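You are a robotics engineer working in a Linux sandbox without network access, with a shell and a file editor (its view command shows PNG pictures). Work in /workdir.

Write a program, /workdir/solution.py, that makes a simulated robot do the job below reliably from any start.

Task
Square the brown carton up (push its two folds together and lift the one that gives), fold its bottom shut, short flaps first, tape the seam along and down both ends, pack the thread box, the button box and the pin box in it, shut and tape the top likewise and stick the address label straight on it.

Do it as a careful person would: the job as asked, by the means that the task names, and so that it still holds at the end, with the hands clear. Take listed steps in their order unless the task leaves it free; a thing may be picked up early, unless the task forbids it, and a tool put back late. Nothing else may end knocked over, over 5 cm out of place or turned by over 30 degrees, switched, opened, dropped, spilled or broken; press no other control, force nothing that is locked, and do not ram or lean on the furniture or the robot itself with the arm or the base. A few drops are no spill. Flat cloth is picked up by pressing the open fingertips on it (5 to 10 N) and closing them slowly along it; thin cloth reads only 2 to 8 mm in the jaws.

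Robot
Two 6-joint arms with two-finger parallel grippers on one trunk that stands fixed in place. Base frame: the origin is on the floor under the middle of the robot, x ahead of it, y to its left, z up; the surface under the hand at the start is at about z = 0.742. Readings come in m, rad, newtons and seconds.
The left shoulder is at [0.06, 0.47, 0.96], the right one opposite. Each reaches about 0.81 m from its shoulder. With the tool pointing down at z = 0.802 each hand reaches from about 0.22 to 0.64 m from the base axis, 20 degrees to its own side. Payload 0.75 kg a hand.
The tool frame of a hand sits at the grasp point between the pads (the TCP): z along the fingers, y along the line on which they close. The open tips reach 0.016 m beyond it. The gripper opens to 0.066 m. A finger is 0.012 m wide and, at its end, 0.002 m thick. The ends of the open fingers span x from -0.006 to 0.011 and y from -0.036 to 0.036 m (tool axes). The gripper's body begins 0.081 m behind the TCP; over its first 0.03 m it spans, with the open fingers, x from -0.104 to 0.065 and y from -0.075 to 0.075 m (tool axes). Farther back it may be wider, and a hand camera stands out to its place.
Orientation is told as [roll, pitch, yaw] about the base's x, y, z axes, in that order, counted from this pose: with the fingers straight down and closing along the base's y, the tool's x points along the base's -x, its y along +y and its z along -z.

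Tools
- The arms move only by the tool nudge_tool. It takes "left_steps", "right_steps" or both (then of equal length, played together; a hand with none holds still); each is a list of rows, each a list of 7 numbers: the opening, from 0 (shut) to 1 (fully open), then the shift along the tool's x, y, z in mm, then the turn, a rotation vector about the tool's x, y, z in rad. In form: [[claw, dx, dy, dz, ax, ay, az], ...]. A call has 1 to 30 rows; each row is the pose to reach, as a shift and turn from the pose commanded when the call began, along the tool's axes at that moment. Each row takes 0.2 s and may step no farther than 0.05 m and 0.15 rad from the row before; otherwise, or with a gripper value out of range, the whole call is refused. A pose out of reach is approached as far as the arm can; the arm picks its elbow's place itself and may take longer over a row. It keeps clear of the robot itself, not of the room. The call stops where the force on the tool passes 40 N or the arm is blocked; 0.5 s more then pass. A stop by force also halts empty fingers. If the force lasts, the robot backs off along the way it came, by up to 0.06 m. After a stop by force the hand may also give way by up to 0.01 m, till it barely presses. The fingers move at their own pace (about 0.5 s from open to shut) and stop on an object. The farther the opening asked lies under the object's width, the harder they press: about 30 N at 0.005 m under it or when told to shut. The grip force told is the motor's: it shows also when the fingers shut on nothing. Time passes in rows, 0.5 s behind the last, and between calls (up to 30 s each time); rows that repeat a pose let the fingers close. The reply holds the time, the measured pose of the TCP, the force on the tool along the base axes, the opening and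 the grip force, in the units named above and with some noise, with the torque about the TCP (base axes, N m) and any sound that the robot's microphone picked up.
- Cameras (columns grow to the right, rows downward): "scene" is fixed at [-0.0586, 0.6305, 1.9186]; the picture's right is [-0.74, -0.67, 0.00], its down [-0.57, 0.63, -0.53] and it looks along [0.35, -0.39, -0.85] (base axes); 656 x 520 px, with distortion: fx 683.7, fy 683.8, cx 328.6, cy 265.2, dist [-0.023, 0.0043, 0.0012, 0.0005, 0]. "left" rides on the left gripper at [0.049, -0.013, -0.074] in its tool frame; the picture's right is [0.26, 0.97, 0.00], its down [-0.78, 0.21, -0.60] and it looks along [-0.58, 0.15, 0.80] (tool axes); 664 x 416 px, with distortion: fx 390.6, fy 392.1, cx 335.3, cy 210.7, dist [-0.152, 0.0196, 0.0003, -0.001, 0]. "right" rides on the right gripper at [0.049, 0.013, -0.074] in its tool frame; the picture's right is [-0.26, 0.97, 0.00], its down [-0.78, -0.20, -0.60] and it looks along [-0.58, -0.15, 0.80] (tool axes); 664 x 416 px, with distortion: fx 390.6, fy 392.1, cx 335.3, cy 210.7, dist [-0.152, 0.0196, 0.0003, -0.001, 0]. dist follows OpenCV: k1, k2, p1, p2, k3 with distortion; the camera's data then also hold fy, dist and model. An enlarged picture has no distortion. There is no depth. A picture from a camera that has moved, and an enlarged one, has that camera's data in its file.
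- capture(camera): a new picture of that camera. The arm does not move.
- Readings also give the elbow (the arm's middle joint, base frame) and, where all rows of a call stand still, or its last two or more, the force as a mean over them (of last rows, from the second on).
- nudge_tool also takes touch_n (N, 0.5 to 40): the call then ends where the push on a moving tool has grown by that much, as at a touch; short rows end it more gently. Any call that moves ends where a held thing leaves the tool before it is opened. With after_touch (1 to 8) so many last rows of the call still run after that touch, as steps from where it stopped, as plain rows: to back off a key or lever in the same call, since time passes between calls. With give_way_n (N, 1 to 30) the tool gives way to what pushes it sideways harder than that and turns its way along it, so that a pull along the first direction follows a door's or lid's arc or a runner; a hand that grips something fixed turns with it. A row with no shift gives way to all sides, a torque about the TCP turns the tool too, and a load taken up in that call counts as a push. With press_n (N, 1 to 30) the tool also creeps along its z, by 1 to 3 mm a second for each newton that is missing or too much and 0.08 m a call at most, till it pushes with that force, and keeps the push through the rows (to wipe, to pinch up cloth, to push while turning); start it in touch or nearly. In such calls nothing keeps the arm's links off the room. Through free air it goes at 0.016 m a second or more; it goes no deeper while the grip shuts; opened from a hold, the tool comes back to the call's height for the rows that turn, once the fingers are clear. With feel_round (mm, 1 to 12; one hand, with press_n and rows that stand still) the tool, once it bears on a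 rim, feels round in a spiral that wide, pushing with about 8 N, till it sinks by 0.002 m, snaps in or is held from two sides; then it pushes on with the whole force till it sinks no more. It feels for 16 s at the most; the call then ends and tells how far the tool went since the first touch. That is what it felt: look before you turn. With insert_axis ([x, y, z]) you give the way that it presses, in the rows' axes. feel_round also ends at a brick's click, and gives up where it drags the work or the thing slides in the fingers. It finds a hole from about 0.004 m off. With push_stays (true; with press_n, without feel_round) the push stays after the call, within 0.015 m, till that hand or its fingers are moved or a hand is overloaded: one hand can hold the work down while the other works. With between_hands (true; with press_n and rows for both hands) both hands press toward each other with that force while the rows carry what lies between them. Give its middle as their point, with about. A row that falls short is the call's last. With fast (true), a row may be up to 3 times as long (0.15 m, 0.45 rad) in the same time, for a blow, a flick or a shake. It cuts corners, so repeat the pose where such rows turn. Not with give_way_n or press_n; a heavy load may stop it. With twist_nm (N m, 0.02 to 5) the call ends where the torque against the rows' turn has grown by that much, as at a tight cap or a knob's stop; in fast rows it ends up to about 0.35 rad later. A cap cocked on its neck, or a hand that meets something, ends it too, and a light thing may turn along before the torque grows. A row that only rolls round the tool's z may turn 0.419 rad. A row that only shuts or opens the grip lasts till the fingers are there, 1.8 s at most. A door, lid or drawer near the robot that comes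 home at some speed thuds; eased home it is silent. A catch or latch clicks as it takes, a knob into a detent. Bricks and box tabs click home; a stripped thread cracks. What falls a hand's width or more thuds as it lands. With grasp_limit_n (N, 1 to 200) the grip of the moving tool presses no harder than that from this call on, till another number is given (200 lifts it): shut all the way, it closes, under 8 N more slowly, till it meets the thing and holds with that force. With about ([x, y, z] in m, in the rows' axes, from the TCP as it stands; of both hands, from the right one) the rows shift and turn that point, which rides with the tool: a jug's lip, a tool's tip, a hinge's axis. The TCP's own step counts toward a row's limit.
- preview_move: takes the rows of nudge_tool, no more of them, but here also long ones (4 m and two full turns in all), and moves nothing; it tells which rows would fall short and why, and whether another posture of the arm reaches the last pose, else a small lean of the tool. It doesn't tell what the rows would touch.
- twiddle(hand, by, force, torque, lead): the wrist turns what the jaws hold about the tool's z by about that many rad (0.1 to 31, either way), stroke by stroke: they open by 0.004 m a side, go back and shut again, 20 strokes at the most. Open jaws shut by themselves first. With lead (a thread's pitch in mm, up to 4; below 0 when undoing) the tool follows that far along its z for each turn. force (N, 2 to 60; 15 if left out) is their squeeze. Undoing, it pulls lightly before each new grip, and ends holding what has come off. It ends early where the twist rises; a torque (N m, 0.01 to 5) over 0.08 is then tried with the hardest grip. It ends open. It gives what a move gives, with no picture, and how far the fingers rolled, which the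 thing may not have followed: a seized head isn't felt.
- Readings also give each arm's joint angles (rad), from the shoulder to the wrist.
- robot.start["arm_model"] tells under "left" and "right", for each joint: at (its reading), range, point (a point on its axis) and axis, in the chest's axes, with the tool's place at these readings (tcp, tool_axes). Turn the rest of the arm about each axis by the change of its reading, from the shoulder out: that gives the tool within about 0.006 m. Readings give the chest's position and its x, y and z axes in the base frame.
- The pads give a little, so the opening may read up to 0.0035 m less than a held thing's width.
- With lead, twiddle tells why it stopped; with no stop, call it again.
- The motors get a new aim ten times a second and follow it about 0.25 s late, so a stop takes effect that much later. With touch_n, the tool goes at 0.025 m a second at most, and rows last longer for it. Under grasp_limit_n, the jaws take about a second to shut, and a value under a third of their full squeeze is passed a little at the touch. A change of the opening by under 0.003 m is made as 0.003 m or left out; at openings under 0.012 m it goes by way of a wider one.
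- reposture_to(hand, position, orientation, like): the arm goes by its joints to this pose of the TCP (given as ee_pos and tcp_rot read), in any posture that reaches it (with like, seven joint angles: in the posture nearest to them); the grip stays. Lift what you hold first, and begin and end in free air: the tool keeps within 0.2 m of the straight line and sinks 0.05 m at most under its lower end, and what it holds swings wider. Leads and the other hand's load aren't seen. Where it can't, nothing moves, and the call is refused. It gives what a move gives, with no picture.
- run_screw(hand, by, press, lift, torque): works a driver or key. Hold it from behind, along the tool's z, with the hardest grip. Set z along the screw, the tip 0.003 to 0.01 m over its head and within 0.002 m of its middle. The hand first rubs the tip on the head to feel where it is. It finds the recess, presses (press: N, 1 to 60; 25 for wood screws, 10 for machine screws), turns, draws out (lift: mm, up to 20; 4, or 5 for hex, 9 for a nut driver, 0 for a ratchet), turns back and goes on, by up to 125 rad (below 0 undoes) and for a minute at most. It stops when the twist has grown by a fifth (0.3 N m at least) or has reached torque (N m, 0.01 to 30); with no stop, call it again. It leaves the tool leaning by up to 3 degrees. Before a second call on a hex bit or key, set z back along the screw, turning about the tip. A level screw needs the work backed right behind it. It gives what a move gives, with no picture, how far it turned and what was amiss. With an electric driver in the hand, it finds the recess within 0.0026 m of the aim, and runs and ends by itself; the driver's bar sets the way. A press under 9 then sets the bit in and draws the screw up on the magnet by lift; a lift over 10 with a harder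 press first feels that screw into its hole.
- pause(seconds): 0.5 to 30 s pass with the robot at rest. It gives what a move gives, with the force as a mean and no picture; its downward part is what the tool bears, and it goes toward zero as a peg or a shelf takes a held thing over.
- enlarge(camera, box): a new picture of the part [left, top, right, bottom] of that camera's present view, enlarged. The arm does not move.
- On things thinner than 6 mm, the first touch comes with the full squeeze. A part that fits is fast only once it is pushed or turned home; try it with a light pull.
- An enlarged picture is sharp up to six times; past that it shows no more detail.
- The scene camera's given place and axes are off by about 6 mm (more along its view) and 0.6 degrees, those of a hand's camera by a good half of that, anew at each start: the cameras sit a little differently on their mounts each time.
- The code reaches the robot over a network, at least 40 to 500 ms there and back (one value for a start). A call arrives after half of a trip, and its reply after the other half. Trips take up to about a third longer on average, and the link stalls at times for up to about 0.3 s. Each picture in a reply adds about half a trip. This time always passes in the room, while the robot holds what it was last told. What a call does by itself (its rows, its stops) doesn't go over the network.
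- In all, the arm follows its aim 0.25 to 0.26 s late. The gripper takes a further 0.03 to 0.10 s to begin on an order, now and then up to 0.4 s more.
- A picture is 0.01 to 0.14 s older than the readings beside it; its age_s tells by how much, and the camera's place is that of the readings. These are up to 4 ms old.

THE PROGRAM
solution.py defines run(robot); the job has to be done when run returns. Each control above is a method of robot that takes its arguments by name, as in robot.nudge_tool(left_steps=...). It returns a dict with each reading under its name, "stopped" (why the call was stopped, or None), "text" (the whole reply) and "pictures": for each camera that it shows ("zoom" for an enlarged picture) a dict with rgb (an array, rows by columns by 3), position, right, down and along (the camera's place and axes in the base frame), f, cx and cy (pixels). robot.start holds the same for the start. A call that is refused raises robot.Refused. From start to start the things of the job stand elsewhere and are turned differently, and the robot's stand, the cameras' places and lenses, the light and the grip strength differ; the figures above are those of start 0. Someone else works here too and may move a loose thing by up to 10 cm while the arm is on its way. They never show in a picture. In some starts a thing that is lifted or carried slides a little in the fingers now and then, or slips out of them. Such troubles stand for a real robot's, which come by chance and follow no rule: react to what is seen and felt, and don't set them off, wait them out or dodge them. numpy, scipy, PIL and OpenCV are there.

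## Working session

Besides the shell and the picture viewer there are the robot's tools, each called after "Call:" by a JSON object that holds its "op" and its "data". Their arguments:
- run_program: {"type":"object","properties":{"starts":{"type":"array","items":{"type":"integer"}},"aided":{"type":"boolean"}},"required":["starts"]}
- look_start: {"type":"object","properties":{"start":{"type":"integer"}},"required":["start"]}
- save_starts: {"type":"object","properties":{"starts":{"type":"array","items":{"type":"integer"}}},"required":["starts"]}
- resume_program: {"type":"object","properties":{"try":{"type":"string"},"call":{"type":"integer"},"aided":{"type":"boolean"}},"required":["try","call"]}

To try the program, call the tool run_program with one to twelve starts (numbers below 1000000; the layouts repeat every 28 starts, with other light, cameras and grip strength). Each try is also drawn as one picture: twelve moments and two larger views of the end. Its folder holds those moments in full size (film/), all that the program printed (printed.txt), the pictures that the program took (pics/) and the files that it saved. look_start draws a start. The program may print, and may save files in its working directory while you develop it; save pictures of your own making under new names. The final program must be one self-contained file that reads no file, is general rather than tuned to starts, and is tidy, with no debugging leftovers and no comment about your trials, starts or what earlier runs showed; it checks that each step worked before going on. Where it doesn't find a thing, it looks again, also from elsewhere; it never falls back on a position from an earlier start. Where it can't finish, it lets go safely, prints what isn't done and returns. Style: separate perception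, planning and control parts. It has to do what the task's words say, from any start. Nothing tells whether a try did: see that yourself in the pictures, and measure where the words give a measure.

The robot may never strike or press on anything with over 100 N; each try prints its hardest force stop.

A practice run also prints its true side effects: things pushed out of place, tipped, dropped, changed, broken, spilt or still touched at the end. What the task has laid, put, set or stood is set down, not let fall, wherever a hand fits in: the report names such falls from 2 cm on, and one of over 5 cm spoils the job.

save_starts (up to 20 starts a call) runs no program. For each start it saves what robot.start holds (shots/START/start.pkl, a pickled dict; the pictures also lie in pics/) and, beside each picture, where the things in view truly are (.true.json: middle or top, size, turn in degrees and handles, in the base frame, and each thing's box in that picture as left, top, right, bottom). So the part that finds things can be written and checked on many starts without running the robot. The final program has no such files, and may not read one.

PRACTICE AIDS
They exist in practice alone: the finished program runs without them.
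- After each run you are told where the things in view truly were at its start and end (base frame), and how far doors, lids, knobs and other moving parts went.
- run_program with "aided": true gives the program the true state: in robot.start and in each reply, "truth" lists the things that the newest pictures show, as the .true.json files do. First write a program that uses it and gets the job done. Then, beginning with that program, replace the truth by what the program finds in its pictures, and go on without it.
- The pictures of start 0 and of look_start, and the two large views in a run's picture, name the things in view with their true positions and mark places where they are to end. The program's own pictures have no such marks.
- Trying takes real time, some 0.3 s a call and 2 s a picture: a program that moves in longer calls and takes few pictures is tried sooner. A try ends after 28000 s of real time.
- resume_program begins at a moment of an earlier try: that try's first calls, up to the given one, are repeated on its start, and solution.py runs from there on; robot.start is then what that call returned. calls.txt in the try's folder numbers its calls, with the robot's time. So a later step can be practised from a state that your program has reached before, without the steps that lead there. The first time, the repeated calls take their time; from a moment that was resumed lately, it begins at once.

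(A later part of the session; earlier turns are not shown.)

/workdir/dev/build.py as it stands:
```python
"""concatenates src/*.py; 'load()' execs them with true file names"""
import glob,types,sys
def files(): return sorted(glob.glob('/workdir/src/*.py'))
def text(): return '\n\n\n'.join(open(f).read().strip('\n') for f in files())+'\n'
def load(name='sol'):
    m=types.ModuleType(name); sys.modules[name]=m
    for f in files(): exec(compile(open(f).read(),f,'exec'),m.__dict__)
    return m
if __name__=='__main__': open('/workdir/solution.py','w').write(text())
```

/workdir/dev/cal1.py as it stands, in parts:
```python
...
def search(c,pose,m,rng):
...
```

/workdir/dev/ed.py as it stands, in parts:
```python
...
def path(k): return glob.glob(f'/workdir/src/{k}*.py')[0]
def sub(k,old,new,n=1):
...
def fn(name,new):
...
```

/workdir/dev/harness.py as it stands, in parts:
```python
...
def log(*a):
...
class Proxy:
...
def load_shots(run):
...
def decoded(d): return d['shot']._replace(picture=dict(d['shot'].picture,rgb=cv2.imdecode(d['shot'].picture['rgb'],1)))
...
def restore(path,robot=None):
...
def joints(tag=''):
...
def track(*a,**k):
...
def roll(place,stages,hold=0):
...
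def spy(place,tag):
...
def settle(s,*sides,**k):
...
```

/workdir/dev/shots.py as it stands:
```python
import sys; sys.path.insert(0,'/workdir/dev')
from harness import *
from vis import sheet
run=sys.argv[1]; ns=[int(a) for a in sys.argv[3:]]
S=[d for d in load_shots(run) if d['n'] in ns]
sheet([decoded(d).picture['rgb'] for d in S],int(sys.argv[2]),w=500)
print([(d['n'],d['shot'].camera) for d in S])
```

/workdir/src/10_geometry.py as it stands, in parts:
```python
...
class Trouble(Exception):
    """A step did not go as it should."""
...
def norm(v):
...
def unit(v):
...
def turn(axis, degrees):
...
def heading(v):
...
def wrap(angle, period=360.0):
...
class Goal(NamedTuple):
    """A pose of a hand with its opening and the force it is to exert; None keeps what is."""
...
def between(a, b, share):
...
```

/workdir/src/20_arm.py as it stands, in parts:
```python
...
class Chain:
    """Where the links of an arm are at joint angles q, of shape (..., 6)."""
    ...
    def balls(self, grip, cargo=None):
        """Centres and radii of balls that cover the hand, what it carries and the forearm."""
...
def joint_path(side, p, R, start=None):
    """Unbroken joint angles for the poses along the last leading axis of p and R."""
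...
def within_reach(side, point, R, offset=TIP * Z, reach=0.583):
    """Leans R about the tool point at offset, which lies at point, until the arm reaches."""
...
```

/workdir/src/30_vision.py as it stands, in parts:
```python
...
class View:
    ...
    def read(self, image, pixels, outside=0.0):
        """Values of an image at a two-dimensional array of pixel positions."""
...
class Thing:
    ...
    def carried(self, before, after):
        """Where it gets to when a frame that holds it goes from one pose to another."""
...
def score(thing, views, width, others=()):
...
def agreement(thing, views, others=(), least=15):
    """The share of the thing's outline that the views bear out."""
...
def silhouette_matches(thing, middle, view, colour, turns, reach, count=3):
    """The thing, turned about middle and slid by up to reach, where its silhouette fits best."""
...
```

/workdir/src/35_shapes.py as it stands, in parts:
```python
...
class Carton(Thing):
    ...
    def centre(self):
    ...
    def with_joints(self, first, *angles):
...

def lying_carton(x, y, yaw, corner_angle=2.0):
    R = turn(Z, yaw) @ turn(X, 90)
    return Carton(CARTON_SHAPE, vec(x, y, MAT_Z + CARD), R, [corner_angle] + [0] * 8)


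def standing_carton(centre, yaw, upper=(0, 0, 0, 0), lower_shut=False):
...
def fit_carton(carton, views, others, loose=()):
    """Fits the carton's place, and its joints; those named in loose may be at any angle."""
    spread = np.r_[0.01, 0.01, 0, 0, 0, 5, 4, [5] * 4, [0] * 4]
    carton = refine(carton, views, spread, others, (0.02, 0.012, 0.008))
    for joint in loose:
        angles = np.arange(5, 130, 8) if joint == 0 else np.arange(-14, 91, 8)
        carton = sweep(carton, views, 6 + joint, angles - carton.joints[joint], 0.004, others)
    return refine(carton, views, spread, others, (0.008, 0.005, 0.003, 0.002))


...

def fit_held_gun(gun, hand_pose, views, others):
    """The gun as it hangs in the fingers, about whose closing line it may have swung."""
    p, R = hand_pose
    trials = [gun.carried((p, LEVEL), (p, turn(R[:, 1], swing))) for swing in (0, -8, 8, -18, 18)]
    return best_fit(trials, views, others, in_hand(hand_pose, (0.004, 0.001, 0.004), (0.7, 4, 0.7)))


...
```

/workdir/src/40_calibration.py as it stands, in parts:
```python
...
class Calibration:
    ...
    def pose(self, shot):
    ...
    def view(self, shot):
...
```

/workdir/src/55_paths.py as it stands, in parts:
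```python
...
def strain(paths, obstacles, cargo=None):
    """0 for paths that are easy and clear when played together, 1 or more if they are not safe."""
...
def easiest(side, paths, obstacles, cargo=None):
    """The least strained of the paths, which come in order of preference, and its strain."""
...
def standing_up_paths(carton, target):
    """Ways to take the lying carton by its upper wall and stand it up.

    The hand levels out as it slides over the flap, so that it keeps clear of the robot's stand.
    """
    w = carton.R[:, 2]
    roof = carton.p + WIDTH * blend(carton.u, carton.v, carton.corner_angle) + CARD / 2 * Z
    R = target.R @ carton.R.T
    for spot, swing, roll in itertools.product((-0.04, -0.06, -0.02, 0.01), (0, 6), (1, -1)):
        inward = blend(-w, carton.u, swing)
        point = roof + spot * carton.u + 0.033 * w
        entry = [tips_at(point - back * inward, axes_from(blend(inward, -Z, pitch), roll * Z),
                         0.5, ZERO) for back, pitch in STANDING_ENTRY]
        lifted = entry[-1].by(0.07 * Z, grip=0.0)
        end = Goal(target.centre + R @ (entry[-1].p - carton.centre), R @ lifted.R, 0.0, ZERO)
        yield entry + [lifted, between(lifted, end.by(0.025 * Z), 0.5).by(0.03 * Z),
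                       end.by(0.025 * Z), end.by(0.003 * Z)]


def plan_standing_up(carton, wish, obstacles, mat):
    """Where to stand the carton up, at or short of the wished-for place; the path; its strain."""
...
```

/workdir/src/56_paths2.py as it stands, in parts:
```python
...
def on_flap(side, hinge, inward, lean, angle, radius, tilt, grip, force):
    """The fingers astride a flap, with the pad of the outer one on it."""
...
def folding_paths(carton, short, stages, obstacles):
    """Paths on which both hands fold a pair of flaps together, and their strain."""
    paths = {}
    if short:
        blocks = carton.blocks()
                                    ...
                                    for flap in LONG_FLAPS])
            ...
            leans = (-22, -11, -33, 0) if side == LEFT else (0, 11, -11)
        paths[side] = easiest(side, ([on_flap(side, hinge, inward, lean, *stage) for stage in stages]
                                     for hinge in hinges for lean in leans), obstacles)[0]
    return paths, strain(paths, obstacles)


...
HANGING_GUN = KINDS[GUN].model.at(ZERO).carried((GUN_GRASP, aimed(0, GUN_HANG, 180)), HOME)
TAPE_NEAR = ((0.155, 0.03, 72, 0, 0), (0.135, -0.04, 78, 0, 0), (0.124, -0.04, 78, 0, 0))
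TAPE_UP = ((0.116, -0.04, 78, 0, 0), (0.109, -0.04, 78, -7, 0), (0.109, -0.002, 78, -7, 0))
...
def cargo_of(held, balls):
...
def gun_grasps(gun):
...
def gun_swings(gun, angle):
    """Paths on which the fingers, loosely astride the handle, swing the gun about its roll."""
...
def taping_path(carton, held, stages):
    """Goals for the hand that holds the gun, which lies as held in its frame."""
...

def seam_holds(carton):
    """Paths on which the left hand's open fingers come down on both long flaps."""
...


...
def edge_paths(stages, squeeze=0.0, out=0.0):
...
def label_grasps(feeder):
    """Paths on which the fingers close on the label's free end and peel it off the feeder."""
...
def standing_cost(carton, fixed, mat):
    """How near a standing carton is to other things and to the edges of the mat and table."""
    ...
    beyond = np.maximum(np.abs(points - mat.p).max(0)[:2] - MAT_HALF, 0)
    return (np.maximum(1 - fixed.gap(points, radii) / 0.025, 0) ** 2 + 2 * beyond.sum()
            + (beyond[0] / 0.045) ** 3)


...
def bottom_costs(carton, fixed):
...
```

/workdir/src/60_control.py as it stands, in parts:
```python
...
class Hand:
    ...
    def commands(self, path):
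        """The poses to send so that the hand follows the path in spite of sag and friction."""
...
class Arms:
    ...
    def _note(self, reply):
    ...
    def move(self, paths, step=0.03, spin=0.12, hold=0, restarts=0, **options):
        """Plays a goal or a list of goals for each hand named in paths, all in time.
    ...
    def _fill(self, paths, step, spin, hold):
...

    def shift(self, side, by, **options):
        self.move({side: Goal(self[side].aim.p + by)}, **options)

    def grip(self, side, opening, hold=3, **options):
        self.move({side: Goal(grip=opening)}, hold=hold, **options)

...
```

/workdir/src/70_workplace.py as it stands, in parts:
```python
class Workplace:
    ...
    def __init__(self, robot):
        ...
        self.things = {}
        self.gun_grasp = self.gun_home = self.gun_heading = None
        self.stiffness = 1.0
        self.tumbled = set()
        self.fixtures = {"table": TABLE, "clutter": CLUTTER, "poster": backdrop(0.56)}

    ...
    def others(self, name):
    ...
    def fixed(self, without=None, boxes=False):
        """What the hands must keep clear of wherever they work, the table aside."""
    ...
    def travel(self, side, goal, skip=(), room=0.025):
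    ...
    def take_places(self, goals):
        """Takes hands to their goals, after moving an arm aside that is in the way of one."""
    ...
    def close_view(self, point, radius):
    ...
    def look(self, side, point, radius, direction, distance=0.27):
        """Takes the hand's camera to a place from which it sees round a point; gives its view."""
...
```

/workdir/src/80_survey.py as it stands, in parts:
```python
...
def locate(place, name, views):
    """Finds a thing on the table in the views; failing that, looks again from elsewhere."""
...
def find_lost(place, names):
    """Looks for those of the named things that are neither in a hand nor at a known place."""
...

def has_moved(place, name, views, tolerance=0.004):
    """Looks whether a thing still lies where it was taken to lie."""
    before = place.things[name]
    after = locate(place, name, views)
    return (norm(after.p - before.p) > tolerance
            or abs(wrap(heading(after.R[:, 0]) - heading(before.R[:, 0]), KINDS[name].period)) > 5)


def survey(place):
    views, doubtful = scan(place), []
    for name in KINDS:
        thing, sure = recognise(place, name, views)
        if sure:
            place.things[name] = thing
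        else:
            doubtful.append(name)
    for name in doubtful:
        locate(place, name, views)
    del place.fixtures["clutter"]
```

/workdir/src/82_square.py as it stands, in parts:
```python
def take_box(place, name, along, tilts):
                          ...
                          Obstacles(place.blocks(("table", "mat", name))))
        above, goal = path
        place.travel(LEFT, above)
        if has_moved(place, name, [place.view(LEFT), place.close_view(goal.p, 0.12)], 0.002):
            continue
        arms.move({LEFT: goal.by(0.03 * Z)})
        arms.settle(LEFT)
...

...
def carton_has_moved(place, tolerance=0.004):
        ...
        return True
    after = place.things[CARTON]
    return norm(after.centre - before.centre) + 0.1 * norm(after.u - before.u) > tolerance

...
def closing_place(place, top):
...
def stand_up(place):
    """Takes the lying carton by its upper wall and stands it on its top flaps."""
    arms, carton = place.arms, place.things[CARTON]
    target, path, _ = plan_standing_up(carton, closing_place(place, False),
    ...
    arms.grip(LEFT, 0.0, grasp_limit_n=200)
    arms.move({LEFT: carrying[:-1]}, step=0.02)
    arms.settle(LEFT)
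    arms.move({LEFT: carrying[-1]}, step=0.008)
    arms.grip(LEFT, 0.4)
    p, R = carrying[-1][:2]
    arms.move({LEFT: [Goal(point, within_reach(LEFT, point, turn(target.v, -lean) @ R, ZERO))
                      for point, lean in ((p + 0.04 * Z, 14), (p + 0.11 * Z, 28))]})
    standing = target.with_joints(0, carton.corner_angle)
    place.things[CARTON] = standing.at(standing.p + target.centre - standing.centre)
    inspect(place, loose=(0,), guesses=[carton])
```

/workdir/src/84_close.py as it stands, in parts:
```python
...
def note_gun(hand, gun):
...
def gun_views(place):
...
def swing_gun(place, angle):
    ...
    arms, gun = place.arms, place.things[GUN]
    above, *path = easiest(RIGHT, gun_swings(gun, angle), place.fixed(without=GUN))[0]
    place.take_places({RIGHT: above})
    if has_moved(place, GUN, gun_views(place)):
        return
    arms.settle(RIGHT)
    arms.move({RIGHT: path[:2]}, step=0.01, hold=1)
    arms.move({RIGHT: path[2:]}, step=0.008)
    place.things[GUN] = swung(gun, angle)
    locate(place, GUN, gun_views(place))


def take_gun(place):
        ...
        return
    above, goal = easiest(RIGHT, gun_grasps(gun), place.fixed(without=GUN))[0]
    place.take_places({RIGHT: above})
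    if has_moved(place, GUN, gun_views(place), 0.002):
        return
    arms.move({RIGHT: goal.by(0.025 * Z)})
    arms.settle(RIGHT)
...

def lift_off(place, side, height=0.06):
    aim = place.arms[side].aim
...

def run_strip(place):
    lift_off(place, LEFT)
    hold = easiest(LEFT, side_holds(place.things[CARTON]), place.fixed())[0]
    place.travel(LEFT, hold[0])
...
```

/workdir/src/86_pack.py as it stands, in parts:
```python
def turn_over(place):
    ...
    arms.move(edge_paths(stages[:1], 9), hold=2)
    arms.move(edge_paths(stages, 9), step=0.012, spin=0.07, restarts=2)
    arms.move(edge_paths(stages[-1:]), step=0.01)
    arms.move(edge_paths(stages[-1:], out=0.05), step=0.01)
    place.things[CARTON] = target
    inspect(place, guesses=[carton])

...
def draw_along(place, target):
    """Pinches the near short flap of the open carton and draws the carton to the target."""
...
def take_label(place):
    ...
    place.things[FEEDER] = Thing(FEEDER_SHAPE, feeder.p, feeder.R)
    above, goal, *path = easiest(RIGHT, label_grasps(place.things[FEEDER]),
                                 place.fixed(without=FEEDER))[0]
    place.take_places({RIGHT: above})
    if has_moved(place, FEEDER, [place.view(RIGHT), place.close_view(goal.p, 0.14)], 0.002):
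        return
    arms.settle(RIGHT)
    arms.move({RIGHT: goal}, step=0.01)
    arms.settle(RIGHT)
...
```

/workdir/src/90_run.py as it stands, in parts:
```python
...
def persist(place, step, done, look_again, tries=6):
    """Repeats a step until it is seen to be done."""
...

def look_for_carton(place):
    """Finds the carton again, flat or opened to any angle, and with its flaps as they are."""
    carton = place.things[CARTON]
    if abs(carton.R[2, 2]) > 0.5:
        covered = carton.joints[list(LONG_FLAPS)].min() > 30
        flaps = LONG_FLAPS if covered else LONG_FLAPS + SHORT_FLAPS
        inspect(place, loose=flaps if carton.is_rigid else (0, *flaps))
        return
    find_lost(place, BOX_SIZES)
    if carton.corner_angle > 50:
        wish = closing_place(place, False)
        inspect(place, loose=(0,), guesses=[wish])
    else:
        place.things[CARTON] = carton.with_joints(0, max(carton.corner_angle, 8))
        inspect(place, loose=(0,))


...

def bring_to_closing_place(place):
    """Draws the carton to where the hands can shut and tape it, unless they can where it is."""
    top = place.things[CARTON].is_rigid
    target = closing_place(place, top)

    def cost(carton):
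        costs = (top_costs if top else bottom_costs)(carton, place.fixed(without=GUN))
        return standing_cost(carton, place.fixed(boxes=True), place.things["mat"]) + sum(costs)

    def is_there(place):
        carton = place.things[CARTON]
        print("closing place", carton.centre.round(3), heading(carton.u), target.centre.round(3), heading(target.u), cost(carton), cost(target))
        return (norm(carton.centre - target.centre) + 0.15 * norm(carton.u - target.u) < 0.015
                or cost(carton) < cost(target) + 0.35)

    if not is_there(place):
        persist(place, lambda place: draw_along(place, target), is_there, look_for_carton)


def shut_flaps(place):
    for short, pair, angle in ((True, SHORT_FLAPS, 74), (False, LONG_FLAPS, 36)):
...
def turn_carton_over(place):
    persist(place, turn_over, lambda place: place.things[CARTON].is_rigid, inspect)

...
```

View /workdir/view/a.png

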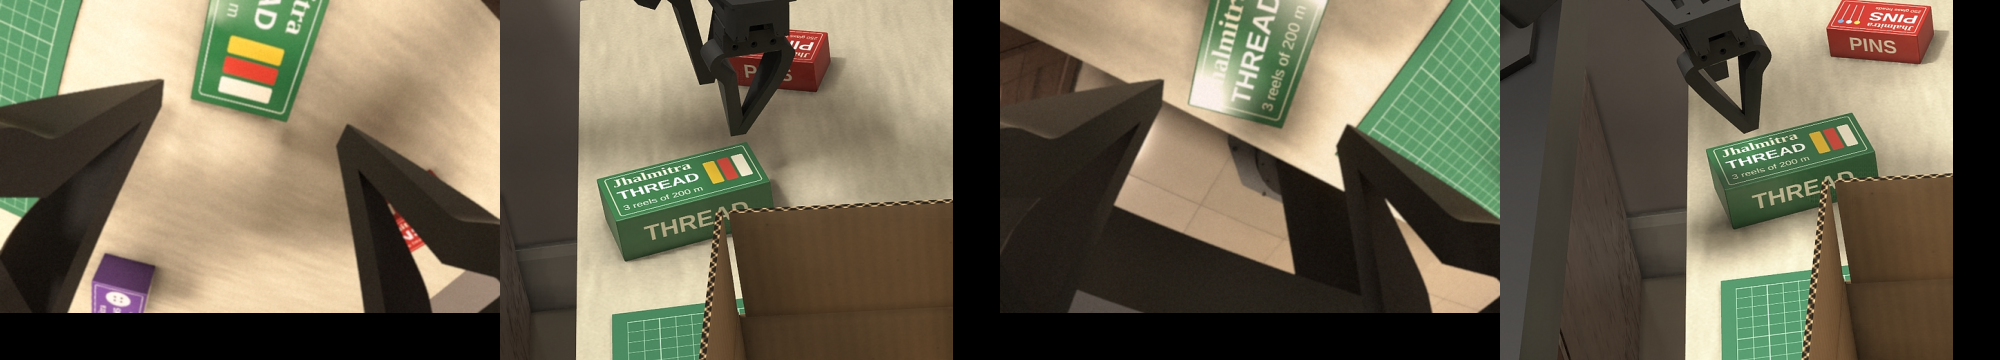

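```bash
cd /workdir; python3 - <<'E'
import sys; sys.path.insert(0,'/workdir/dev')
from harness import *
p=restore('080_start7/3'); print({k:(v.p.round(3),round(heading(v.R[:,0]))) for k,v in p.things.items()})
t=closing_place(p,False)
for c in (p.things[CARTON],t,standing_carton((.472,-.035),-32),standing_carton((.477,-.031),-32),standing_carton((.46,-.05),-36),standing_carton((.47,-.06),-36)):
    print(c.centre.round(3),round(heading(c.u)),round(standing_cost(c,p.fixed(boxes=True),p.things['mat']),2),np.round(list(bottom_costs(c,p.fixed(without=GUN))),2))
c=p.things[CARTON]
w=plan_standing_up(restore('080_start7/2').things[CARTON],t,p.fixed(boxes=True),p.things['mat']); print(w[0].centre,heading(w[0].u),w[2])
E
sed -n '/^def within_reach/,/^def /p' src/20_arm.py; grep -n "class Goal" -A22 src/*.py | cut -d- -f3-
```

```text
{'mat': (array([0.513, 0.046, 0.742]), 0), 'carton': (array([ 0.413, -0.085,  0.861]), -37), 'tape gun': (array([ 0.685, -0.301,  0.769]), 102), 'label feeder': (array([ 0.453, -0.256,  0.816]), 21), 'button box': (array([0.627, 0.402, 0.756]), 103), 'thread box': (array([0.423, 0.554, 0.758]), 6), 'pin box': (array([0.572, 0.527, 0.753]), 160)}
[ 0.459 -0.032  0.861] -37 0.64 [0.   1.33 0.05 0.   0.   0.02 0.02]
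[ 0.47  -0.04   0.861] -36 0.46 [0.   0.67 0.   0.   0.   0.01 0.02]
[ 0.472 -0.035  0.861] -32 0.22 [0.   1.23 0.01 0.   0.   0.1  0.01]
[ 0.477 -0.031  0.861] -32 0.08 [0.   1.57 0.25 0.   0.   0.19 0.01]
[ 0.46  -0.05   0.861] -36 1.03 [0.   0.32 0.   0.   0.   0.   0.01]
[ 0.47  -0.06   0.861] -36 1.83 [0.   0.33 0.   0.   0.   0.   0.01]
[ 0.47   -0.04    0.8612] -36.0 0.5786540457254579
def within_reach(side, point, R, offset=TIP * Z, reach=0.583):
    """Leans R about the tool point at offset, which lies at point, until the arm reaches."""
    for _ in range(60):
        back = -R @ (offset + HAND_LENGTH * Z)
        wrist = point + back - SHOULDER[side]
        if norm(wrist) <= reach:
            break
        R = rot(0.015 * unit(np.cross(wrist, back))) @ R
    return R
src/10_geometry.py:122:class Goal(NamedTuple):
    """A pose of a hand with its opening and the force it is to exert; None keeps what is."""
    p: np.ndarray = None
    R: np.ndarray = None
    grip: float = None
    push: np.ndarray = None

    def by(self, shift=ZERO, **changes):
        return self._replace(p=self.p + shift, **changes)


def between(a, b, share):
    return b._replace(p=a.p + share * (b.p - a.p), R=a.R @ rot(share * rotvec(a.R.T @ b.R)))
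```

```bash
cd /workdir; for s in 1 24 15 13; do echo == $s; grep -n "\] tape \|cut\|\] gun\|\] label\|in carton" runs/080_start$s/log.txt | cut -d: -f2- | cut -c1-150; done; sed -n '/\[227\] bear/,/\[27[0-9]\] tape/p' runs/080_start1/log.txt | grep -v "prised\|true" | cut -c1-130; python3 - <<'E'
import sys; sys.path.insert(0,'/workdir/dev')
from harness import *
print([(d['n'],d['shot'].camera) for d in load_shots('080_start1') if 255<d['n']<282 or 320<d['n']<342 or 380<d['n']<405])
E
```

```text
== 1
[229] gun 0.62 [ 1.  4. 21.] [-0. -4.  1.]
[255] cut True
[271] tape [0.01 0.01 0.79 0.75 0.7  0.65 0.61 0.58 0.25 0.23]
[294] gun 0.62 [ 3.  3. 15.] [-0. -3.  1.]
[316] cut True
[332] tape [0.02 0.87 0.78 0.74 0.69 0.66 0.61 0.57 0.26 0.24]
[355] gun 0.63 [ 2.  3. 17.] [-0. -3.  1.]
[378] cut True
[394] tape [0.84 0.86 0.79 0.73 0.71 0.65 0.63 0.58 0.26 0.26]
[441] in carton thread box 0.24074618192901326
[464] in carton button box 0.9294513521178406
[489] in carton pin box 0.9053324130504874
[562] gun 0.65 [ 3.  3. 11.] [ 0. -2.  0.]
[588] cut True
[604] tape [0.68 0.68 0.79 0.78 0.73 0.73 0.69 0.65 0.3  0.29]
[618] label 0.638742 [ 0.0034 -0.0042  0.001 ] [-0.  0. -0.]
[641] label on 0.5603507 [0.0056 0.0283 0.0025] -1.8858351724906584
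== 24
[299] gun 0.39 [ 0. -1. -5.] [-0.  4. -0.]
[326] cut True
[342] tape [0.72 0.73 0.67 0.64 0.65 0.65 0.69 0.56 0.32 0.3 ]
[393] in carton thread box 0.3228005407303026
[420] in carton button box 0.9609691441869287
[444] in carton pin box 0.8276877295686818
[517] gun 0.58 [-0. -0. 14.] [-0. -2.  0.]
[544] cut True
[560] tape [-0.04 -0.03  0.57  0.56  0.67  0.68  0.64  0.63  0.43  0.4 ]
[583] gun 0.47 [-1. -1.  3.] [-0. -1. -0.]
[607] cut True
[624] tape [0.45 0.45 0.57 0.64 0.65 0.65 0.64 0.65 0.47 0.44]
[639] label 0.8978262 [-0.0022  0.0004  0.0002] [-0.   0.   0.4]
[664] label on 0.97887653 [0.0086 0.031  0.0025] -0.39308699003900927
== 15
[228] gun 0.66 [ 6.  3. 11.] [-1. -2.  1.]
[253] cut True
[269] tape [0.63 0.61 0.72 0.69 0.64 0.67 0.63 0.66 0.33 0.33]
[316] in carton thread box 0.310166941055066
[362] in carton button box 0.9367490192966126
[386] in carton pin box 0.9675794798466896
[461] gun 0.6 [13.  2.  6.] [-0. -0.  0.]
[487] cut True
[503] tape [0.48 0.48 0.67 0.64 0.66 0.64 0.65 0.63 0.4  0.43]
[519] label 0.89553213 [ 0.0022 -0.0041  0.0016] [ 0.   0.  -0.9]
[545] label on 0.9754098 [-0.0196  0.0368  0.0025] 0.6177419333228222
== 13
[293] gun 0.6 [ 2. -1.  5.] [-0. -1. -0.]
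[318] cut True
[334] tape [0.56 0.6  0.69 0.7  0.73 0.75 0.78 0.76 0.34 0.31]
[227] bear [ 0.0011 -0.0017  0.0049]
[229] gun 0.62 [ 1.  4. 21.] [-0. -4.  1.]
[230]   roll (0.124, -0.04, 78, 0, 0) at [121.   1. -42.]  F [ 8. 20. -1.] g 21.9 q2 1.24
[232] heard rip, rip
[232]   roll (0.109, -0.002, 78, -7, 0) at [98.  1. -4.]  F [  3.  -6. -12.] g 22.3 q2 1.15
[233]   roll (0.111, 0.023, 77, -1, 0) at [99.  1. 22.]  F [ -5. -19. -12.] g 21.9 q2 1.05
[236]   roll (0.088, 0.021, 77, -1, 0) at [87. -0. 21.]  F [ 7. 22.  4.] g 21.9 q2 1.1
[237] heard rip, rip
[237]   roll (0.035, 0.014, 77, -1, -12) at [44. -1. 15.]  F [ 5. 14. 10.] g 21.9 q2 1.2
[243] bear [ 0.0002 -0.0007 -0.0013]
[244] heard rip, rip, rip
[245] heard rip, rip, rip
[245]   roll (-0.104, 0.014, 45, -1, -10) at [-106.   -2.   10.]  F [  9. -14.  -3.] g 21.9 q2 1.12
[246]   roll (-0.119, -0.005, 28, 0, 0) at [-117.    1.   -4.]  F [ 11. -14.  -5.] g 21.9 q2 1.03
[247]   roll (-0.115, -0.007, 28, 2, -1) at [-113.    1.   -8.]  F [-17.  20.  -6.] g 21.9 q2 1.06
[248]   roll (-0.114, np.float64(-0.006999999999999999), 28, 3.5, -1) at [-108.    2.   -9.]  F [-17.  18.  -5.] g 22.1 q2 1.06
[249]   roll (-0.113, np.float64(-0.008909090909090898), 28, 5, -1) at [-104.    3.   -9.]  F [-12.  11.  -7.] g 22.3 q2 1.07
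[250]   roll (-0.113, np.float64(-0.03163636363636363), 28, 5, -1) at [-103.    2.  -32.]  F [-5.  1.  0.] g 22.3 q2 1.1
[251] heard snap
[251]   roll (-0.113, np.float64(-0.03163636363636363), 44, 5, 0) at [-102.    0.  -33.]  F [-11.  12.  -8.] g 22.3 q2 1.21
[252]   roll (-0.13, 0.04, 58, 0, 0) at [-125.    1.   42.]  F [ -1.   2. -11.] g 22.1 q2 0.99
[255]   roll (-0.1, 0.065, 62, 0, 0) at [-93.   1.  67.]  F [-1.  5. -9.] g 22.1 q2 0.96
[255] cut True
[263] recognise tape gun [ 0.565 -0.23   0.769] 83 [0.63]
[271] track [ 0.404 -0.017  0.861] -30 [90. 91. 90. 88. 89.] 0.72
[271] tape [0.01 0.01 0.79 0.75 0.7  0.65 0.61 0.58 0.25 0.23]
[(262, 'right'), (263, 'scene'), (265, 'left'), (267, 'right'), (271, 'scene'), (273, 'right'), (274, 'scene'), (323, 'right'), (324, 'scene'), (326, 'left'), (328, 'right'), (332, 'scene'), (334, 'right'), (335, 'scene'), (385, 'right'), (386, 'scene'), (388, 'left'), (390, 'right'), (394, 'scene'), (397, 'scene'), (398, 'left'), (399, 'right')]
```

```bash
cd /workdir; python3 - <<'E'
import re,glob
for f in sorted(glob.glob('runs/080_start*/log.txt')):
    L=open(f).read().replace('np.float64','').split('\n'); o=None; h=''
    for l in L:
        if '] gun ' in l: g=l.split('gun')[1]
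        if 'heard' in l: h+=''.join(w[0] for w in l.split('heard ')[1].split(', '))
        m=re.search(r'roll \((\S+),.*at \[ *(\S+) +(\S+) +(\S+)\].* g (\S+)',l)
        if m:
            if m[1]=='-0.104': o=f"{f[14:16]} "; h=''
            if o is not None and m[1]!='-0.13': o+=f"|{h}{float(m[2]):.0f},{float(m[4]):.0f},g{float(m[5])-21:.1f} "
            h=''
        if '] tape ' in l and o: print(o,l.split('tape')[1][:16],g); o=None
    if o: print(o)
E
python3 dev/shots.py 080_start1 3 265 326 388
```

```text
1/ |-106,10,g0.9 |-117,-4,g0.9 |-113,-8,g0.9 |-108,-9,g1.1 |-104,-9,g1.3 |-103,-32,g1.3 |s-102,-33,g1.3 |-93,67,g1.1   [0.01 0.01 0.79  0.62 [ 1.  4. 21.] [-0. -4.  1.]
1/ |-118,-0,g0.9 |-117,-5,g0.9 |-115,-8,g0.9 |-113,-9,g0.9 |r-107,-10,g1.3 |-104,-33,g1.5 |s-101,-33,g1.8 |-95,66,g1.3   [0.02 0.87 0.78  0.62 [ 3.  3. 15.] [-0. -3.  1.]
1/ |-106,11,g0.9 |-117,-4,g0.9 |-115,-9,g0.9 |-113,-9,g0.9 |r-104,-9,g1.5 |r-102,-31,g1.8 |s-101,-31,g1.8 |-92,66,g1.5   [0.84 0.86 0.79  0.63 [ 2.  3. 17.] [-0. -3.  1.]
1/ |-118,3,g0.9 |-118,-3,g0.9 |-117,-6,g0.9 |-115,-9,g0.9 |r-113,-11,g1.1 |r-112,-35,g1.1 |s-107,-35,g1.5 |-96,67,g1.3   [0.68 0.68 0.79  0.65 [ 3.  3. 11.] [ 0. -2.  0.]
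13 |-103,12,g0.8 |-118,-3,g0.8 |-112,-4,g1.2 |r-104,-2,g2.5 |-102,-1,g2.5 |-101,-21,g2.5 |s-99,-20,g2.7 |-93,70,g2.0   [0.56 0.6  0.69  0.6 [ 2. -1.  5.] [-0. -1. -0.]
15 |-103,11,g0.8 |-117,-8,g0.8 |-115,-15,g0.8 |-113,-11,g1.0 |r-112,-11,g1.0 |r-111,-37,g1.0 |s-105,-36,g1.4 |-95,66,g1.2   [0.63 0.61 0.72  0.66 [ 6.  3. 11.] [-1. -2.  1.]
15 |-103,12,g0.8 |-117,-5,g0.8 |-116,-8,g0.8 |-116,-9,g0.8 |r-112,-14,g1.0 |rsr-111,-39,g1.0 |s-104,-36,g1.9 |-95,68,g1.4   [0.48 0.48 0.67  0.6 [13.  2.  6.] [-0. -0.  0.]
21 |-102,13,g0.9 |-119,-3,g0.8 |-117,-9,g0.9 |r-116,-8,g0.9 |r-111,-12,g1.5 |r-110,-29,g1.5 |s-104,-29,g2.0 |-93,67,g1.6 
24 |-109,12,g0.8 |-118,-2,g0.8 |-117,-8,g1.0 |-112,-6,g1.4 |r-105,-4,g2.5 |r-105,-20,g2.3 |s-102,-20,g2.3 |-94,71,g2.1   [0.72 0.73 0.67  0.39 [ 0. -1. -5.] [-0.  4. -0.]
24 |-103,11,g1.0 |-117,-1,g0.8 |-115,-11,g1.0 |-109,-9,g1.2 |-103,-10,g1.9 |-103,-25,g1.9 |s-100,-26,g1.9 |-99,67,g1.7   [-0.04 -0.03  0  0.58 [-0. -0. 14.] [-0. -2.  0.]
24 |-108,11,g1.0 |-117,-3,g0.8 |-115,-9,g1.0 |-114,-9,g1.0 |-107,-11,g2.1 |r-106,-24,g1.9 |rs-100,-25,g2.3 |-96,67,g2.1   [0.45 0.45 0.57  0.47 [-1. -1.  3.] [-0. -1. -0.]
8/ |-104,13,g0.8 |-119,-5,g0.8 |-117,-11,g0.8 |-115,-10,g0.8 |r-114,-12,g0.8 |r-113,-38,g1.1 |s-107,-37,g1.5 |-93,66,g1.5 
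[(265, 'left'), (326, 'left'), (388, 'left')]
```

View /workdir/view/a.png

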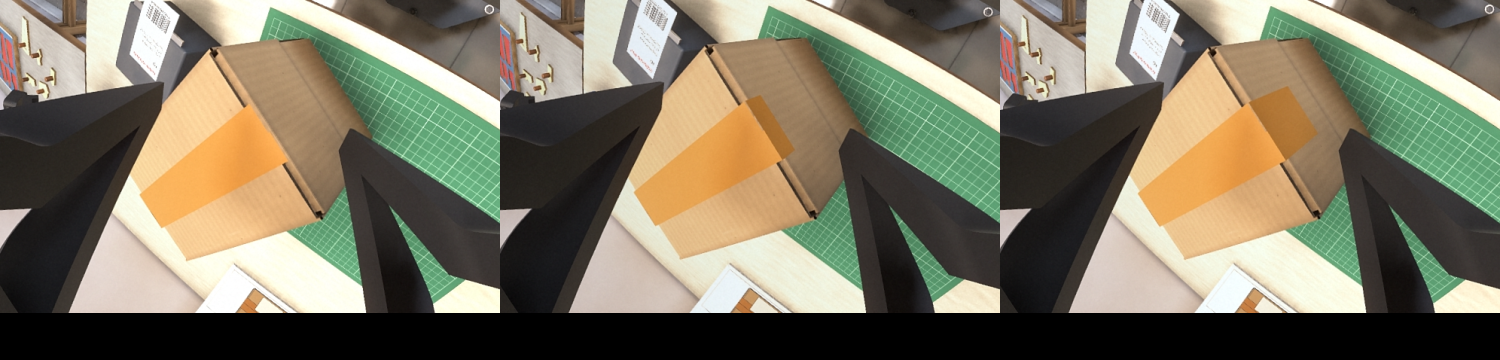

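```bash
cd /workdir; cp -r src bak/src_b; cat > /tmp/e1.py <<'E'
import sys; sys.path.insert(0,'/workdir/dev')
from ed import *
# shift within reach, lower
fn('shift','''    def shift(self, side, by, **options):
        aim = self[side].aim
        R = within_reach(side, aim.p + by, aim.R, ZERO, reach=0.598)
        self.move({side: Goal(aim.p + by, R)}, **options)
''') if 0 else None
sub('60','''        self.move({side: Goal(self[side].aim.p + by)}, **options)
''','''        aim = self[side].aim
        R = within_reach(side, aim.p + by, aim.R, ZERO, reach=0.598)
        self.move({side: Goal(aim.p + by, R)}, **options)

    def lower(self, side, goal):
        """Goes down to a goal, or until the hand is held up."""
        hand = self[side]
        for stage in self._fill({side: goal}, 0.006, 0.1, 0)[side]:
            if hand.pose[0][2] - hand.aim.p[2] > 0.008:
                return
            self.move({side: stage})
''')
# last look
fn('has_moved','''def has_moved(place, name, views, tolerance=0.004):
    """Looks whether a thing still lies where it was taken to lie."""
    before = place.things[name]
    after = locate(place, name, views)
    return norm(after.p - before.p) > tolerance or abs(turned_by(name, before, after)) > 7


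def turned_by(name, before, after):
    return wrap(heading(after.R[:, 0]) - heading(before.R[:, 0]), KINDS[name].period)


def last_look(place, name, views, path):
    """A path to a thing, shifted to where the views show it; None if it has moved far."""
    before = place.things[name]
    if has_moved(place, name, views, 0.01):
        return None
    after = place.things[name]
    change = turn(Z, turned_by(name, before, after))
    return [goal._replace(p=after.p + change @ (goal.p - before.p), R=change @ goal.R)
            for goal in path]
''')
sub('82','''        above, goal = path
        place.travel(LEFT, above)
        if has_moved(place, name, [place.view(LEFT), place.close_view(goal.p, 0.12)], 0.002):
            continue
''','''        place.travel(LEFT, path[0])
        path = last_look(place, name, [place.view(LEFT), place.close_view(path[1].p, 0.12)], path)
        if not path:
            continue
        above, goal = path
''')
sub('84','''    above, *path = easiest(RIGHT, gun_swings(gun, angle), place.fixed(without=GUN))[0]
    place.take_places({RIGHT: above})
    if has_moved(place, GUN, gun_views(place)):
        return
    arms.settle(RIGHT)
    arms.move({RIGHT: path[:2]}, step=0.01, hold=1)
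    arms.move({RIGHT: path[2:]}, step=0.008)
''','''    path = easiest(RIGHT, gun_swings(gun, angle), place.fixed(without=GUN))[0]
    place.take_places({RIGHT: path[0]})
    path = last_look(place, GUN, gun_views(place), path)
    if not path:
        return
    arms.move({RIGHT: path[0]})
    arms.settle(RIGHT)
    arms.move({RIGHT: path[1:3]}, step=0.01, hold=1)
    arms.move({RIGHT: path[3:]}, step=0.008)
''')
sub('84','''    above, goal = easiest(RIGHT, gun_grasps(gun), place.fixed(without=GUN))[0]
    place.take_places({RIGHT: above})
    if has_moved(place, GUN, gun_views(place), 0.002):
        return
''','''    path = easiest(RIGHT, gun_grasps(gun), place.fixed(without=GUN))[0]
    place.take_places({RIGHT: path[0]})
    path = last_look(place, GUN, gun_views(place), path)
    if not path:
        return
    goal, gun = path[1], place.things[GUN]
''')
sub('86','''    above, goal, *path = easiest(RIGHT, label_grasps(place.things[FEEDER]),
                                 place.fixed(without=FEEDER))[0]
    place.take_places({RIGHT: above})
    if has_moved(place, FEEDER, [place.view(RIGHT), place.close_view(goal.p, 0.14)], 0.002):
        return
    arms.settle(RIGHT)
''','''    path = easiest(RIGHT, label_grasps(place.things[FEEDER]), place.fixed(without=FEEDER))[0]
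    place.take_places({RIGHT: path[0]})
    path = last_look(place, FEEDER, [place.view(RIGHT), place.close_view(path[1].p, 0.14)], path)
    if not path:
        return
    above, goal, *path = path
    arms.move({RIGHT: above})
    arms.settle(RIGHT)
''')
# release of the left hand
fn('lift_off','''def lift_off(place):
    """Lifts the left hand off the carton; its tips are drawn back first, as they may have sunk in."""
    aim = place.arms[LEFT].aim
    back, share = unit(-aim.R[:, 2] * vec(1, 1, 0)), norm(aim.push) / 16
    place.arms.move({LEFT: [aim.by(by * back, push=share * (pull * back - down * Z))
                            for by, pull, down in EASING_OFF]}, step=0.002, hold=1)
    place.arms.shift(LEFT, 0.06 * Z)
''')
sub('84','''def run_strip(place):
    lift_off(place, LEFT)
''','''def run_strip(place):
    lift_off(place)
''')
sub('84','lift_off(place, LEFT)\n    place.rest','lift_off(place)\n    place.rest')
sub('86','lift_off(place, LEFT)','lift_off(place)')
sub('56','''def seam_holds(carton):''','''EASING_OFF = ((0.003, 2, 14), (0.005, 2, 11), (0.006, 2, 8), (0.006, 1, 4), (0.006, 0, 0))


def seam_holds(carton):''')
sub('56','TAPE_NEAR = ((0.155, 0.03, 72, 0, 0), (0.135,','TAPE_NEAR = ((0.143, 0.03, 72, 0, 0), (0.135,')
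sub('56','fixed.gap(points, radii) / 0.025','fixed.gap(points, radii) / 0.02')
# standing up
sub('55','''    for spot, swing, roll in itertools.product((-0.04, -0.06, -0.02, 0.01), (0, 6), (1, -1)):
''','''    for spot, swing, roll, hover in itertools.product((-0.04, -0.06, -0.02, 0.01), (0, 6), (1, -1),
                                                      (0.05, 0.025)):
''')
sub('55','''        yield entry + [lifted, between(lifted, end.by(0.025 * Z), 0.5).by(0.03 * Z),
                       end.by(0.025 * Z), end.by(0.003 * Z)]''','''        yield entry + [lifted, between(lifted, end.by(hover * Z), 0.5).by((0.005 + hover) * Z),
                       end.by(hover * Z), end.by(0.003 * Z)]''')
sub('82','''    arms.move({LEFT: carrying[:-1]}, step=0.02)
    arms.settle(LEFT)
    arms.move({LEFT: carrying[-1]}, step=0.008)
    arms.grip(LEFT, 0.4)
    p, R = carrying[-1][:2]
    arms.move({LEFT: [Goal(point, within_reach(LEFT, point, turn(target.v, -lean) @ R, ZERO))
                      for point, lean in ((p + 0.04 * Z, 14), (p + 0.11 * Z, 28))]})
    standing = target.with_joints(0, carton.corner_angle)
    place.things[CARTON] = standing.at(standing.p + target.centre - standing.centre)
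    inspect(place, loose=(0,), guesses=[carton])''','''    standing = target.with_joints(0, carton.corner_angle)
    place.things[CARTON] = standing.at(standing.p + target.centre - standing.centre)
    arms.move({LEFT: carrying[:-1]}, step=0.02, restarts=1)
    if hand.pose[0][2] - hand.aim.p[2] < 0.008:
        arms.settle(LEFT)
    arms.lower(LEFT, carrying[-1])
    arms.grip(LEFT, 0.4)
    p, R = carrying[-1][:2]
    arms.move({LEFT: [Goal(point, within_reach(LEFT, point, turn(target.v, -lean) @ R, ZERO))
                      for point, lean in ((p + max(0.04, hand.aim.p[2] - p[2]) * Z, 14),
                                          (p + 0.11 * Z, 28))]})
    spot_carton(place, [carton])
    inspect(place, loose=range(5))''')
sub('82','''    """Takes the lying carton by its upper wall and stands it on its top flaps."""
    arms, carton = place.arms, place.things[CARTON]''','''    """Takes the lying carton by its upper wall and stands it on its top flaps."""
    arms, hand, carton = place.arms, place.arms[LEFT], place.things[CARTON]''')
fn('inspect','''def spot_carton(place, guesses=()):
    """Finds the opened carton anywhere in the scene camera's view, before the hands move."""
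    carton, fit = search_carton([place.things[CARTON], *guesses], place.view("scene"),
                                place.others(CARTON))
    print("spot", carton.centre.round(3), round(heading(carton.u)), carton.R[2, 2].round(1), round(float(fit), 2))
    if fit > 0.3:
        place.things[CARTON] = carton


def inspect(place, loose=(), guesses=()):
    """Looks at the opened carton with the scene camera and each free hand; gives the views."""
    for ahead, aside in ((0.35, 0.5), (0.8, 0.15), (0.0, 0.9)):
        centre = place.things[CARTON].centre
        views = [place.look(side, centre, 0.15, vec(ahead, sign * aside, -1), 0.34)
                 for side, sign in zip(SIDES, (-1, 1)) if not place.arms[side].holding]
        views.insert(0, place.close_view(centre, 0.26))
        if track(place, views, loose, guesses):
            return views
        spot_carton(place, guesses)
    raise Trouble("the carton does not look as it should")
''')
sub('35','''def fit_held_gun(''','''def search_carton(guesses, view, others):
    """The carton wherever one view shows it, standing or lying like one of the guesses."""
    best = fit_carton(guesses[0], [view], others)
    if agreement(best, [view], others) < 0.45:
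        fits = [fit_carton(near, [view], others) for guess in guesses
                for far in silhouette_matches(guess, guess.centre, view, "card", range(-90, 90, 12), 0.3)
                for near in silhouette_matches(far, far.centre, view, "card", range(-24, 25, 8), 0.06, 1)]
        best = max([best] + fits, key=lambda fit: score(fit, [view], 0.003, others))
    return best, agreement(best, [view], others, 60)


def fit_held_gun(''')
sub('35','np.arange(-14, 91, 8)','np.arange(-46, 91, 8)')
E
python3 /tmp/e1.py; cat dev/ed.py; python3 - <<'E'
import sys; sys.path.insert(0,'/workdir/dev')
from harness import *
import time
for run,ck,lo in (('080_start16','2',178),('080_start13','5',340),('080_start24','2',0)):
    p=restore(f'{run}/{ck}'); c=p.things[CARTON]; st=standing_carton((.395,-.01),-27)
    n=0
    for d in load_shots(run):
        if d['n']>lo and d['shot'].camera=='scene' and 'brown carton' in d['truth'] and n<4 and run[-2:]=='16':
            v=p.calibration.view(decoded(d)['shot'] if 0 else decoded(d)); t=time.time()
            k,f=search_carton([st,c],v,p.others(CARTON)); n+=1
            print(d['n'],v.picture['f'] if hasattr(v,'picture') else '',k.centre.round(3),round(heading(k.u)),k.R[2,2].round(1),round(float(f),2),d['truth']['brown carton']['centre'],round(time.time()-t,1))
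E
```

```text
"""sub(file, old, new); fn(file, name, newsrc) replaces a top-level def"""
import re,glob
def path(k): return glob.glob(f'/workdir/src/{k}*.py')[0]
def sub(k,old,new,n=1):
    p=path(k); s=open(p).read(); assert s.count(old)>=1,(k,old); assert n!=1 or s.count(old)==1,('many',k,old); open(p,'w').write(s.replace(old,new))
def fn(name,new):
    for p in glob.glob('/workdir/src/*.py'):
        s=open(p).read(); m=re.search(rf'^def {name}\(.*?(?=^\n\n\S|\Z)',s,re.S|re.M)
        if m:
            t=new.strip('\n')+'\n'
            open(p,'w').write(s[:m.start()]+t+s[m.end():] if new.strip() else (s[:m.start()]+s[m.end():].lstrip('\n')).rstrip('\n')+'\n'); return
    raise KeyError(name)
188  [0.467 0.213 0.861] -24 1.0 0.84 [0.431, 0.148, 0.861] 2.2
193  [0.479 0.225 0.861] -14 1.0 0.5 [0.431, 0.148, 0.861] 2.2
198  [0.468 0.213 0.861] -24 1.0 0.72 [0.431, 0.148, 0.861] 2.0
209  [0.468 0.213 0.861] -24 1.0 0.76 [0.431, 0.148, 0.861] 2.0
```

```bash
cd /workdir; cat > /tmp/e2.py <<'E'
import sys; sys.path.insert(0,'/workdir/dev')
from ed import *
sub('82','inspect(place, loose=range(5))','inspect(place, loose=(0,), guesses=[carton])')
sub('56','''        paths[side] = easiest(side, ([on_flap(side, hinge, inward, lean, *stage) for stage in stages]
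                                     for hinge in hinges for lean in leans), obstacles)[0]''','''        flap = (SHORT_FLAPS if short else LONG_FLAPS)[side == LEFT]
        outward = min(carton.joints[flap] + 6, 0)
        paths[side] = easiest(side, ([on_flap(side, hinge, inward, lean,
                                              angle + outward * (angle < 0), *stage)
                                      for angle, *stage in stages]
                                     for hinge in hinges for lean in leans), obstacles)[0]''')
fn('bring_to_closing_place','''def bring_to_closing_place(place):
    """Draws the carton to where the hands can shut and tape it, unless they can where it is."""
    carton = place.things[CARTON]
    if place.closing_spot and apart(carton, place.closing_spot) < 0.008:
        return
    target, leeways = closing_place(place, carton.is_rigid), itertools.count(0.5, 0.4)

    def cost(carton):
        costs = (top_costs if carton.is_rigid else bottom_costs)(carton, place.fixed(without=GUN))
        return standing_cost(carton, place.fixed(boxes=True), place.things["mat"]) + sum(costs)

    def is_there(place):
        carton = place.things[CARTON]
        print("closing place", carton.centre.round(3), round(heading(carton.u)), target.centre.round(3), round(heading(target.u)), round(cost(carton), 2), round(cost(target), 2))
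        return apart(carton, target) < 0.012 or cost(carton) < cost(target) + next(leeways)

    if not is_there(place):
        persist(place, lambda place: draw_along(place, target), is_there, look_for_carton)
    place.closing_spot = place.things[CARTON]
''')
sub('70','self.gun_grasp = self.gun_home = self.gun_heading = None','self.gun_grasp = self.gun_home = self.gun_heading = self.closing_spot = None')
sub('82','''    after = place.things[CARTON]
    return norm(after.centre - before.centre) + 0.1 * norm(after.u - before.u) > tolerance''','''    return apart(before, place.things[CARTON]) > tolerance''')
sub('35','''def lying_carton(''','''def apart(a, b):
    """How far two places of the carton are from each other, at its ends."""
    return norm(a.centre - b.centre) + LENGTH / 2 * norm(a.u - b.u)


def lying_carton(''')
fn('look_for_carton','''def look_for_carton(place):
    """Finds the carton again, flat or opened to any angle, and with its flaps as they are."""
    carton = place.things[CARTON]
    if carton.R[2, 2] > 0.5:
        covered = carton.joints[list(LONG_FLAPS)].min() > 30
        flaps = LONG_FLAPS if covered else LONG_FLAPS + SHORT_FLAPS
        spot_carton(place, place.carton_before)
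        inspect(place, flaps if carton.is_rigid else (0, *flaps), place.carton_before)
    elif carton.corner_angle > 50:
        spot_carton(place)
        inspect(place, loose=(0,))
    else:
        find_lost(place, BOX_SIZES)
        place.things[CARTON] = carton.with_joints(0, max(carton.corner_angle, 8))
        inspect(place, loose=(0,))
''')
sub('70','        self.tumbled = set()\n','        self.tumbled, self.carton_before = set(), []\n')
sub('82','''    standing = target.with_joints(0, carton.corner_angle)
''','''    standing, place.carton_before = target.with_joints(0, carton.corner_angle), [carton]
''')
sub('82','''    spot_carton(place, [carton])
    inspect(place, loose=(0,), guesses=[carton])''','''    spot_carton(place, [carton])
    inspect(place, loose=(0,), guesses=[carton])
    place.carton_before = []''')
sub('86','''    arms.move(edge_paths(stages, 9), step=0.012, spin=0.07, restarts=2)
''','''    place.things[CARTON], place.carton_before = target, [carton]
    arms.move(edge_paths(stages, 9), step=0.012, spin=0.07, restarts=2)
''')
sub('86','''    place.things[CARTON] = target
    inspect(place, guesses=[carton])''','''    spot_carton(place, [carton])
    inspect(place, guesses=[carton])
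    place.carton_before = []''')
sub('90','lambda place: place.things[CARTON].is_rigid, inspect)','lambda place: place.things[CARTON].is_rigid, look_for_carton)')
E
python3 /tmp/e2.py; python3 dev/names.py; python3 - <<'E'
import sys; sys.path.insert(0,'/workdir/dev')
from harness import *
for run in ('080_start1','080_start15','080_start24'):
  for ck in (4,9):
    p=restore(f'{run}/{ck}'); c=p.things[CARTON]; o=''
    for rise in (28,24,20,16,12,8):
        path=taping_path(c,HANGING_GUN,[(-.113,-.012,rise,5,-1),(-.113,-.04,rise,5,-1)])
        q=joint_path(RIGHT,np.array([g.p for g in path]),np.array([g.R for g in path]))
        o+=f" {rise}:{strain({RIGHT:path},p.fixed(without=GUN),cargo_of(HANGING_GUN,GUN_BALLS)):.2f}/{p.fixed(without=GUN).gap(*Chain(RIGHT,q).balls(0.3,cargo_of(HANGING_GUN,GUN_BALLS))).min()*1000:.0f}"
    print(run,ck,c.centre.round(2),o)
E
cat > solution.py <<'E'
import sys; sys.path.insert(0,'/workdir/dev')
from harness import *
def run(robot):
    r=Proxy(robot); place=restore('080_start1/4',r); G['n']=246; arms=place.arms; G['spy']=1
    arms._note(robot.start)
    d=[d for d in load_shots('080_start1') if d['n']==229][0]; place.things=d['things']; c=place.things[CARTON]
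    H=arms[LEFT]; H.aim=Goal(*H.pose,0.0,-16*Z); H.sent=H.commands([H.aim])[0][:2]; H.in_step=True
    K=arms[RIGHT]; K.aim=Goal(*K.pose,0.0,ZERO); note_gun(K,HANGING_GUN.carried(HOME,K.pose))
    shots=[x for x in load_shots('080_start1') if x['n'] in (228,229)]
    g,f=fit_held_gun(HANGING_GUN.carried(HOME,d['hands'][RIGHT]),d['hands'][RIGHT],[place.calibration.view(decoded(x)) for x in shots],list(place.things.values()))
    note_gun(K,g.carried(d['hands'][RIGHT],K.pose))
    K.sent=K.commands([K.aim])[0][:2]; K.in_step=True
    spy(place,'start')
    for st in TAPE_PRESS+((-.113,-.009,28,6.5,-1),(-.113,-.009,28,8,-1),(-.113,-.005,28,8,-1)):
        sol.roll(place,[st])
E
```

```text
unused ['least_squares', 'slope', 'NEUTRAL', 'run']
080_start1 4 [ 0.4  -0.02  0.86]  28:0.00/88 24:0.00/84 20:0.00/76 16:0.00/58 12:0.00/41 8:0.01/23
080_start1 9 [ 0.42 -0.04  0.79]  28:0.00/37 24:0.00/23 20:0.48/6 16:2.42/-11 12:5.93/-29 8:11.01/-46
080_start15 4 [ 0.44 -0.08  0.86]  28:0.00/109 24:0.00/93 20:0.00/76 16:0.00/58 12:0.00/41 8:0.00/23
080_start15 9 [ 0.46 -0.08  0.79]  28:0.00/40 24:0.00/23 20:0.48/6 16:2.41/-11 12:5.89/-29 8:10.93/-46
080_start24 4 [ 0.47 -0.04  0.86]  28:0.00/109 24:0.00/93 20:0.00/76 16:0.00/58 12:0.00/41 8:0.00/23
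080_start24 9 [ 0.48 -0.07  0.79]  28:0.00/40 24:0.00/23 20:0.48/6 16:2.41/-11 12:5.89/-29 8:10.93/-46
```

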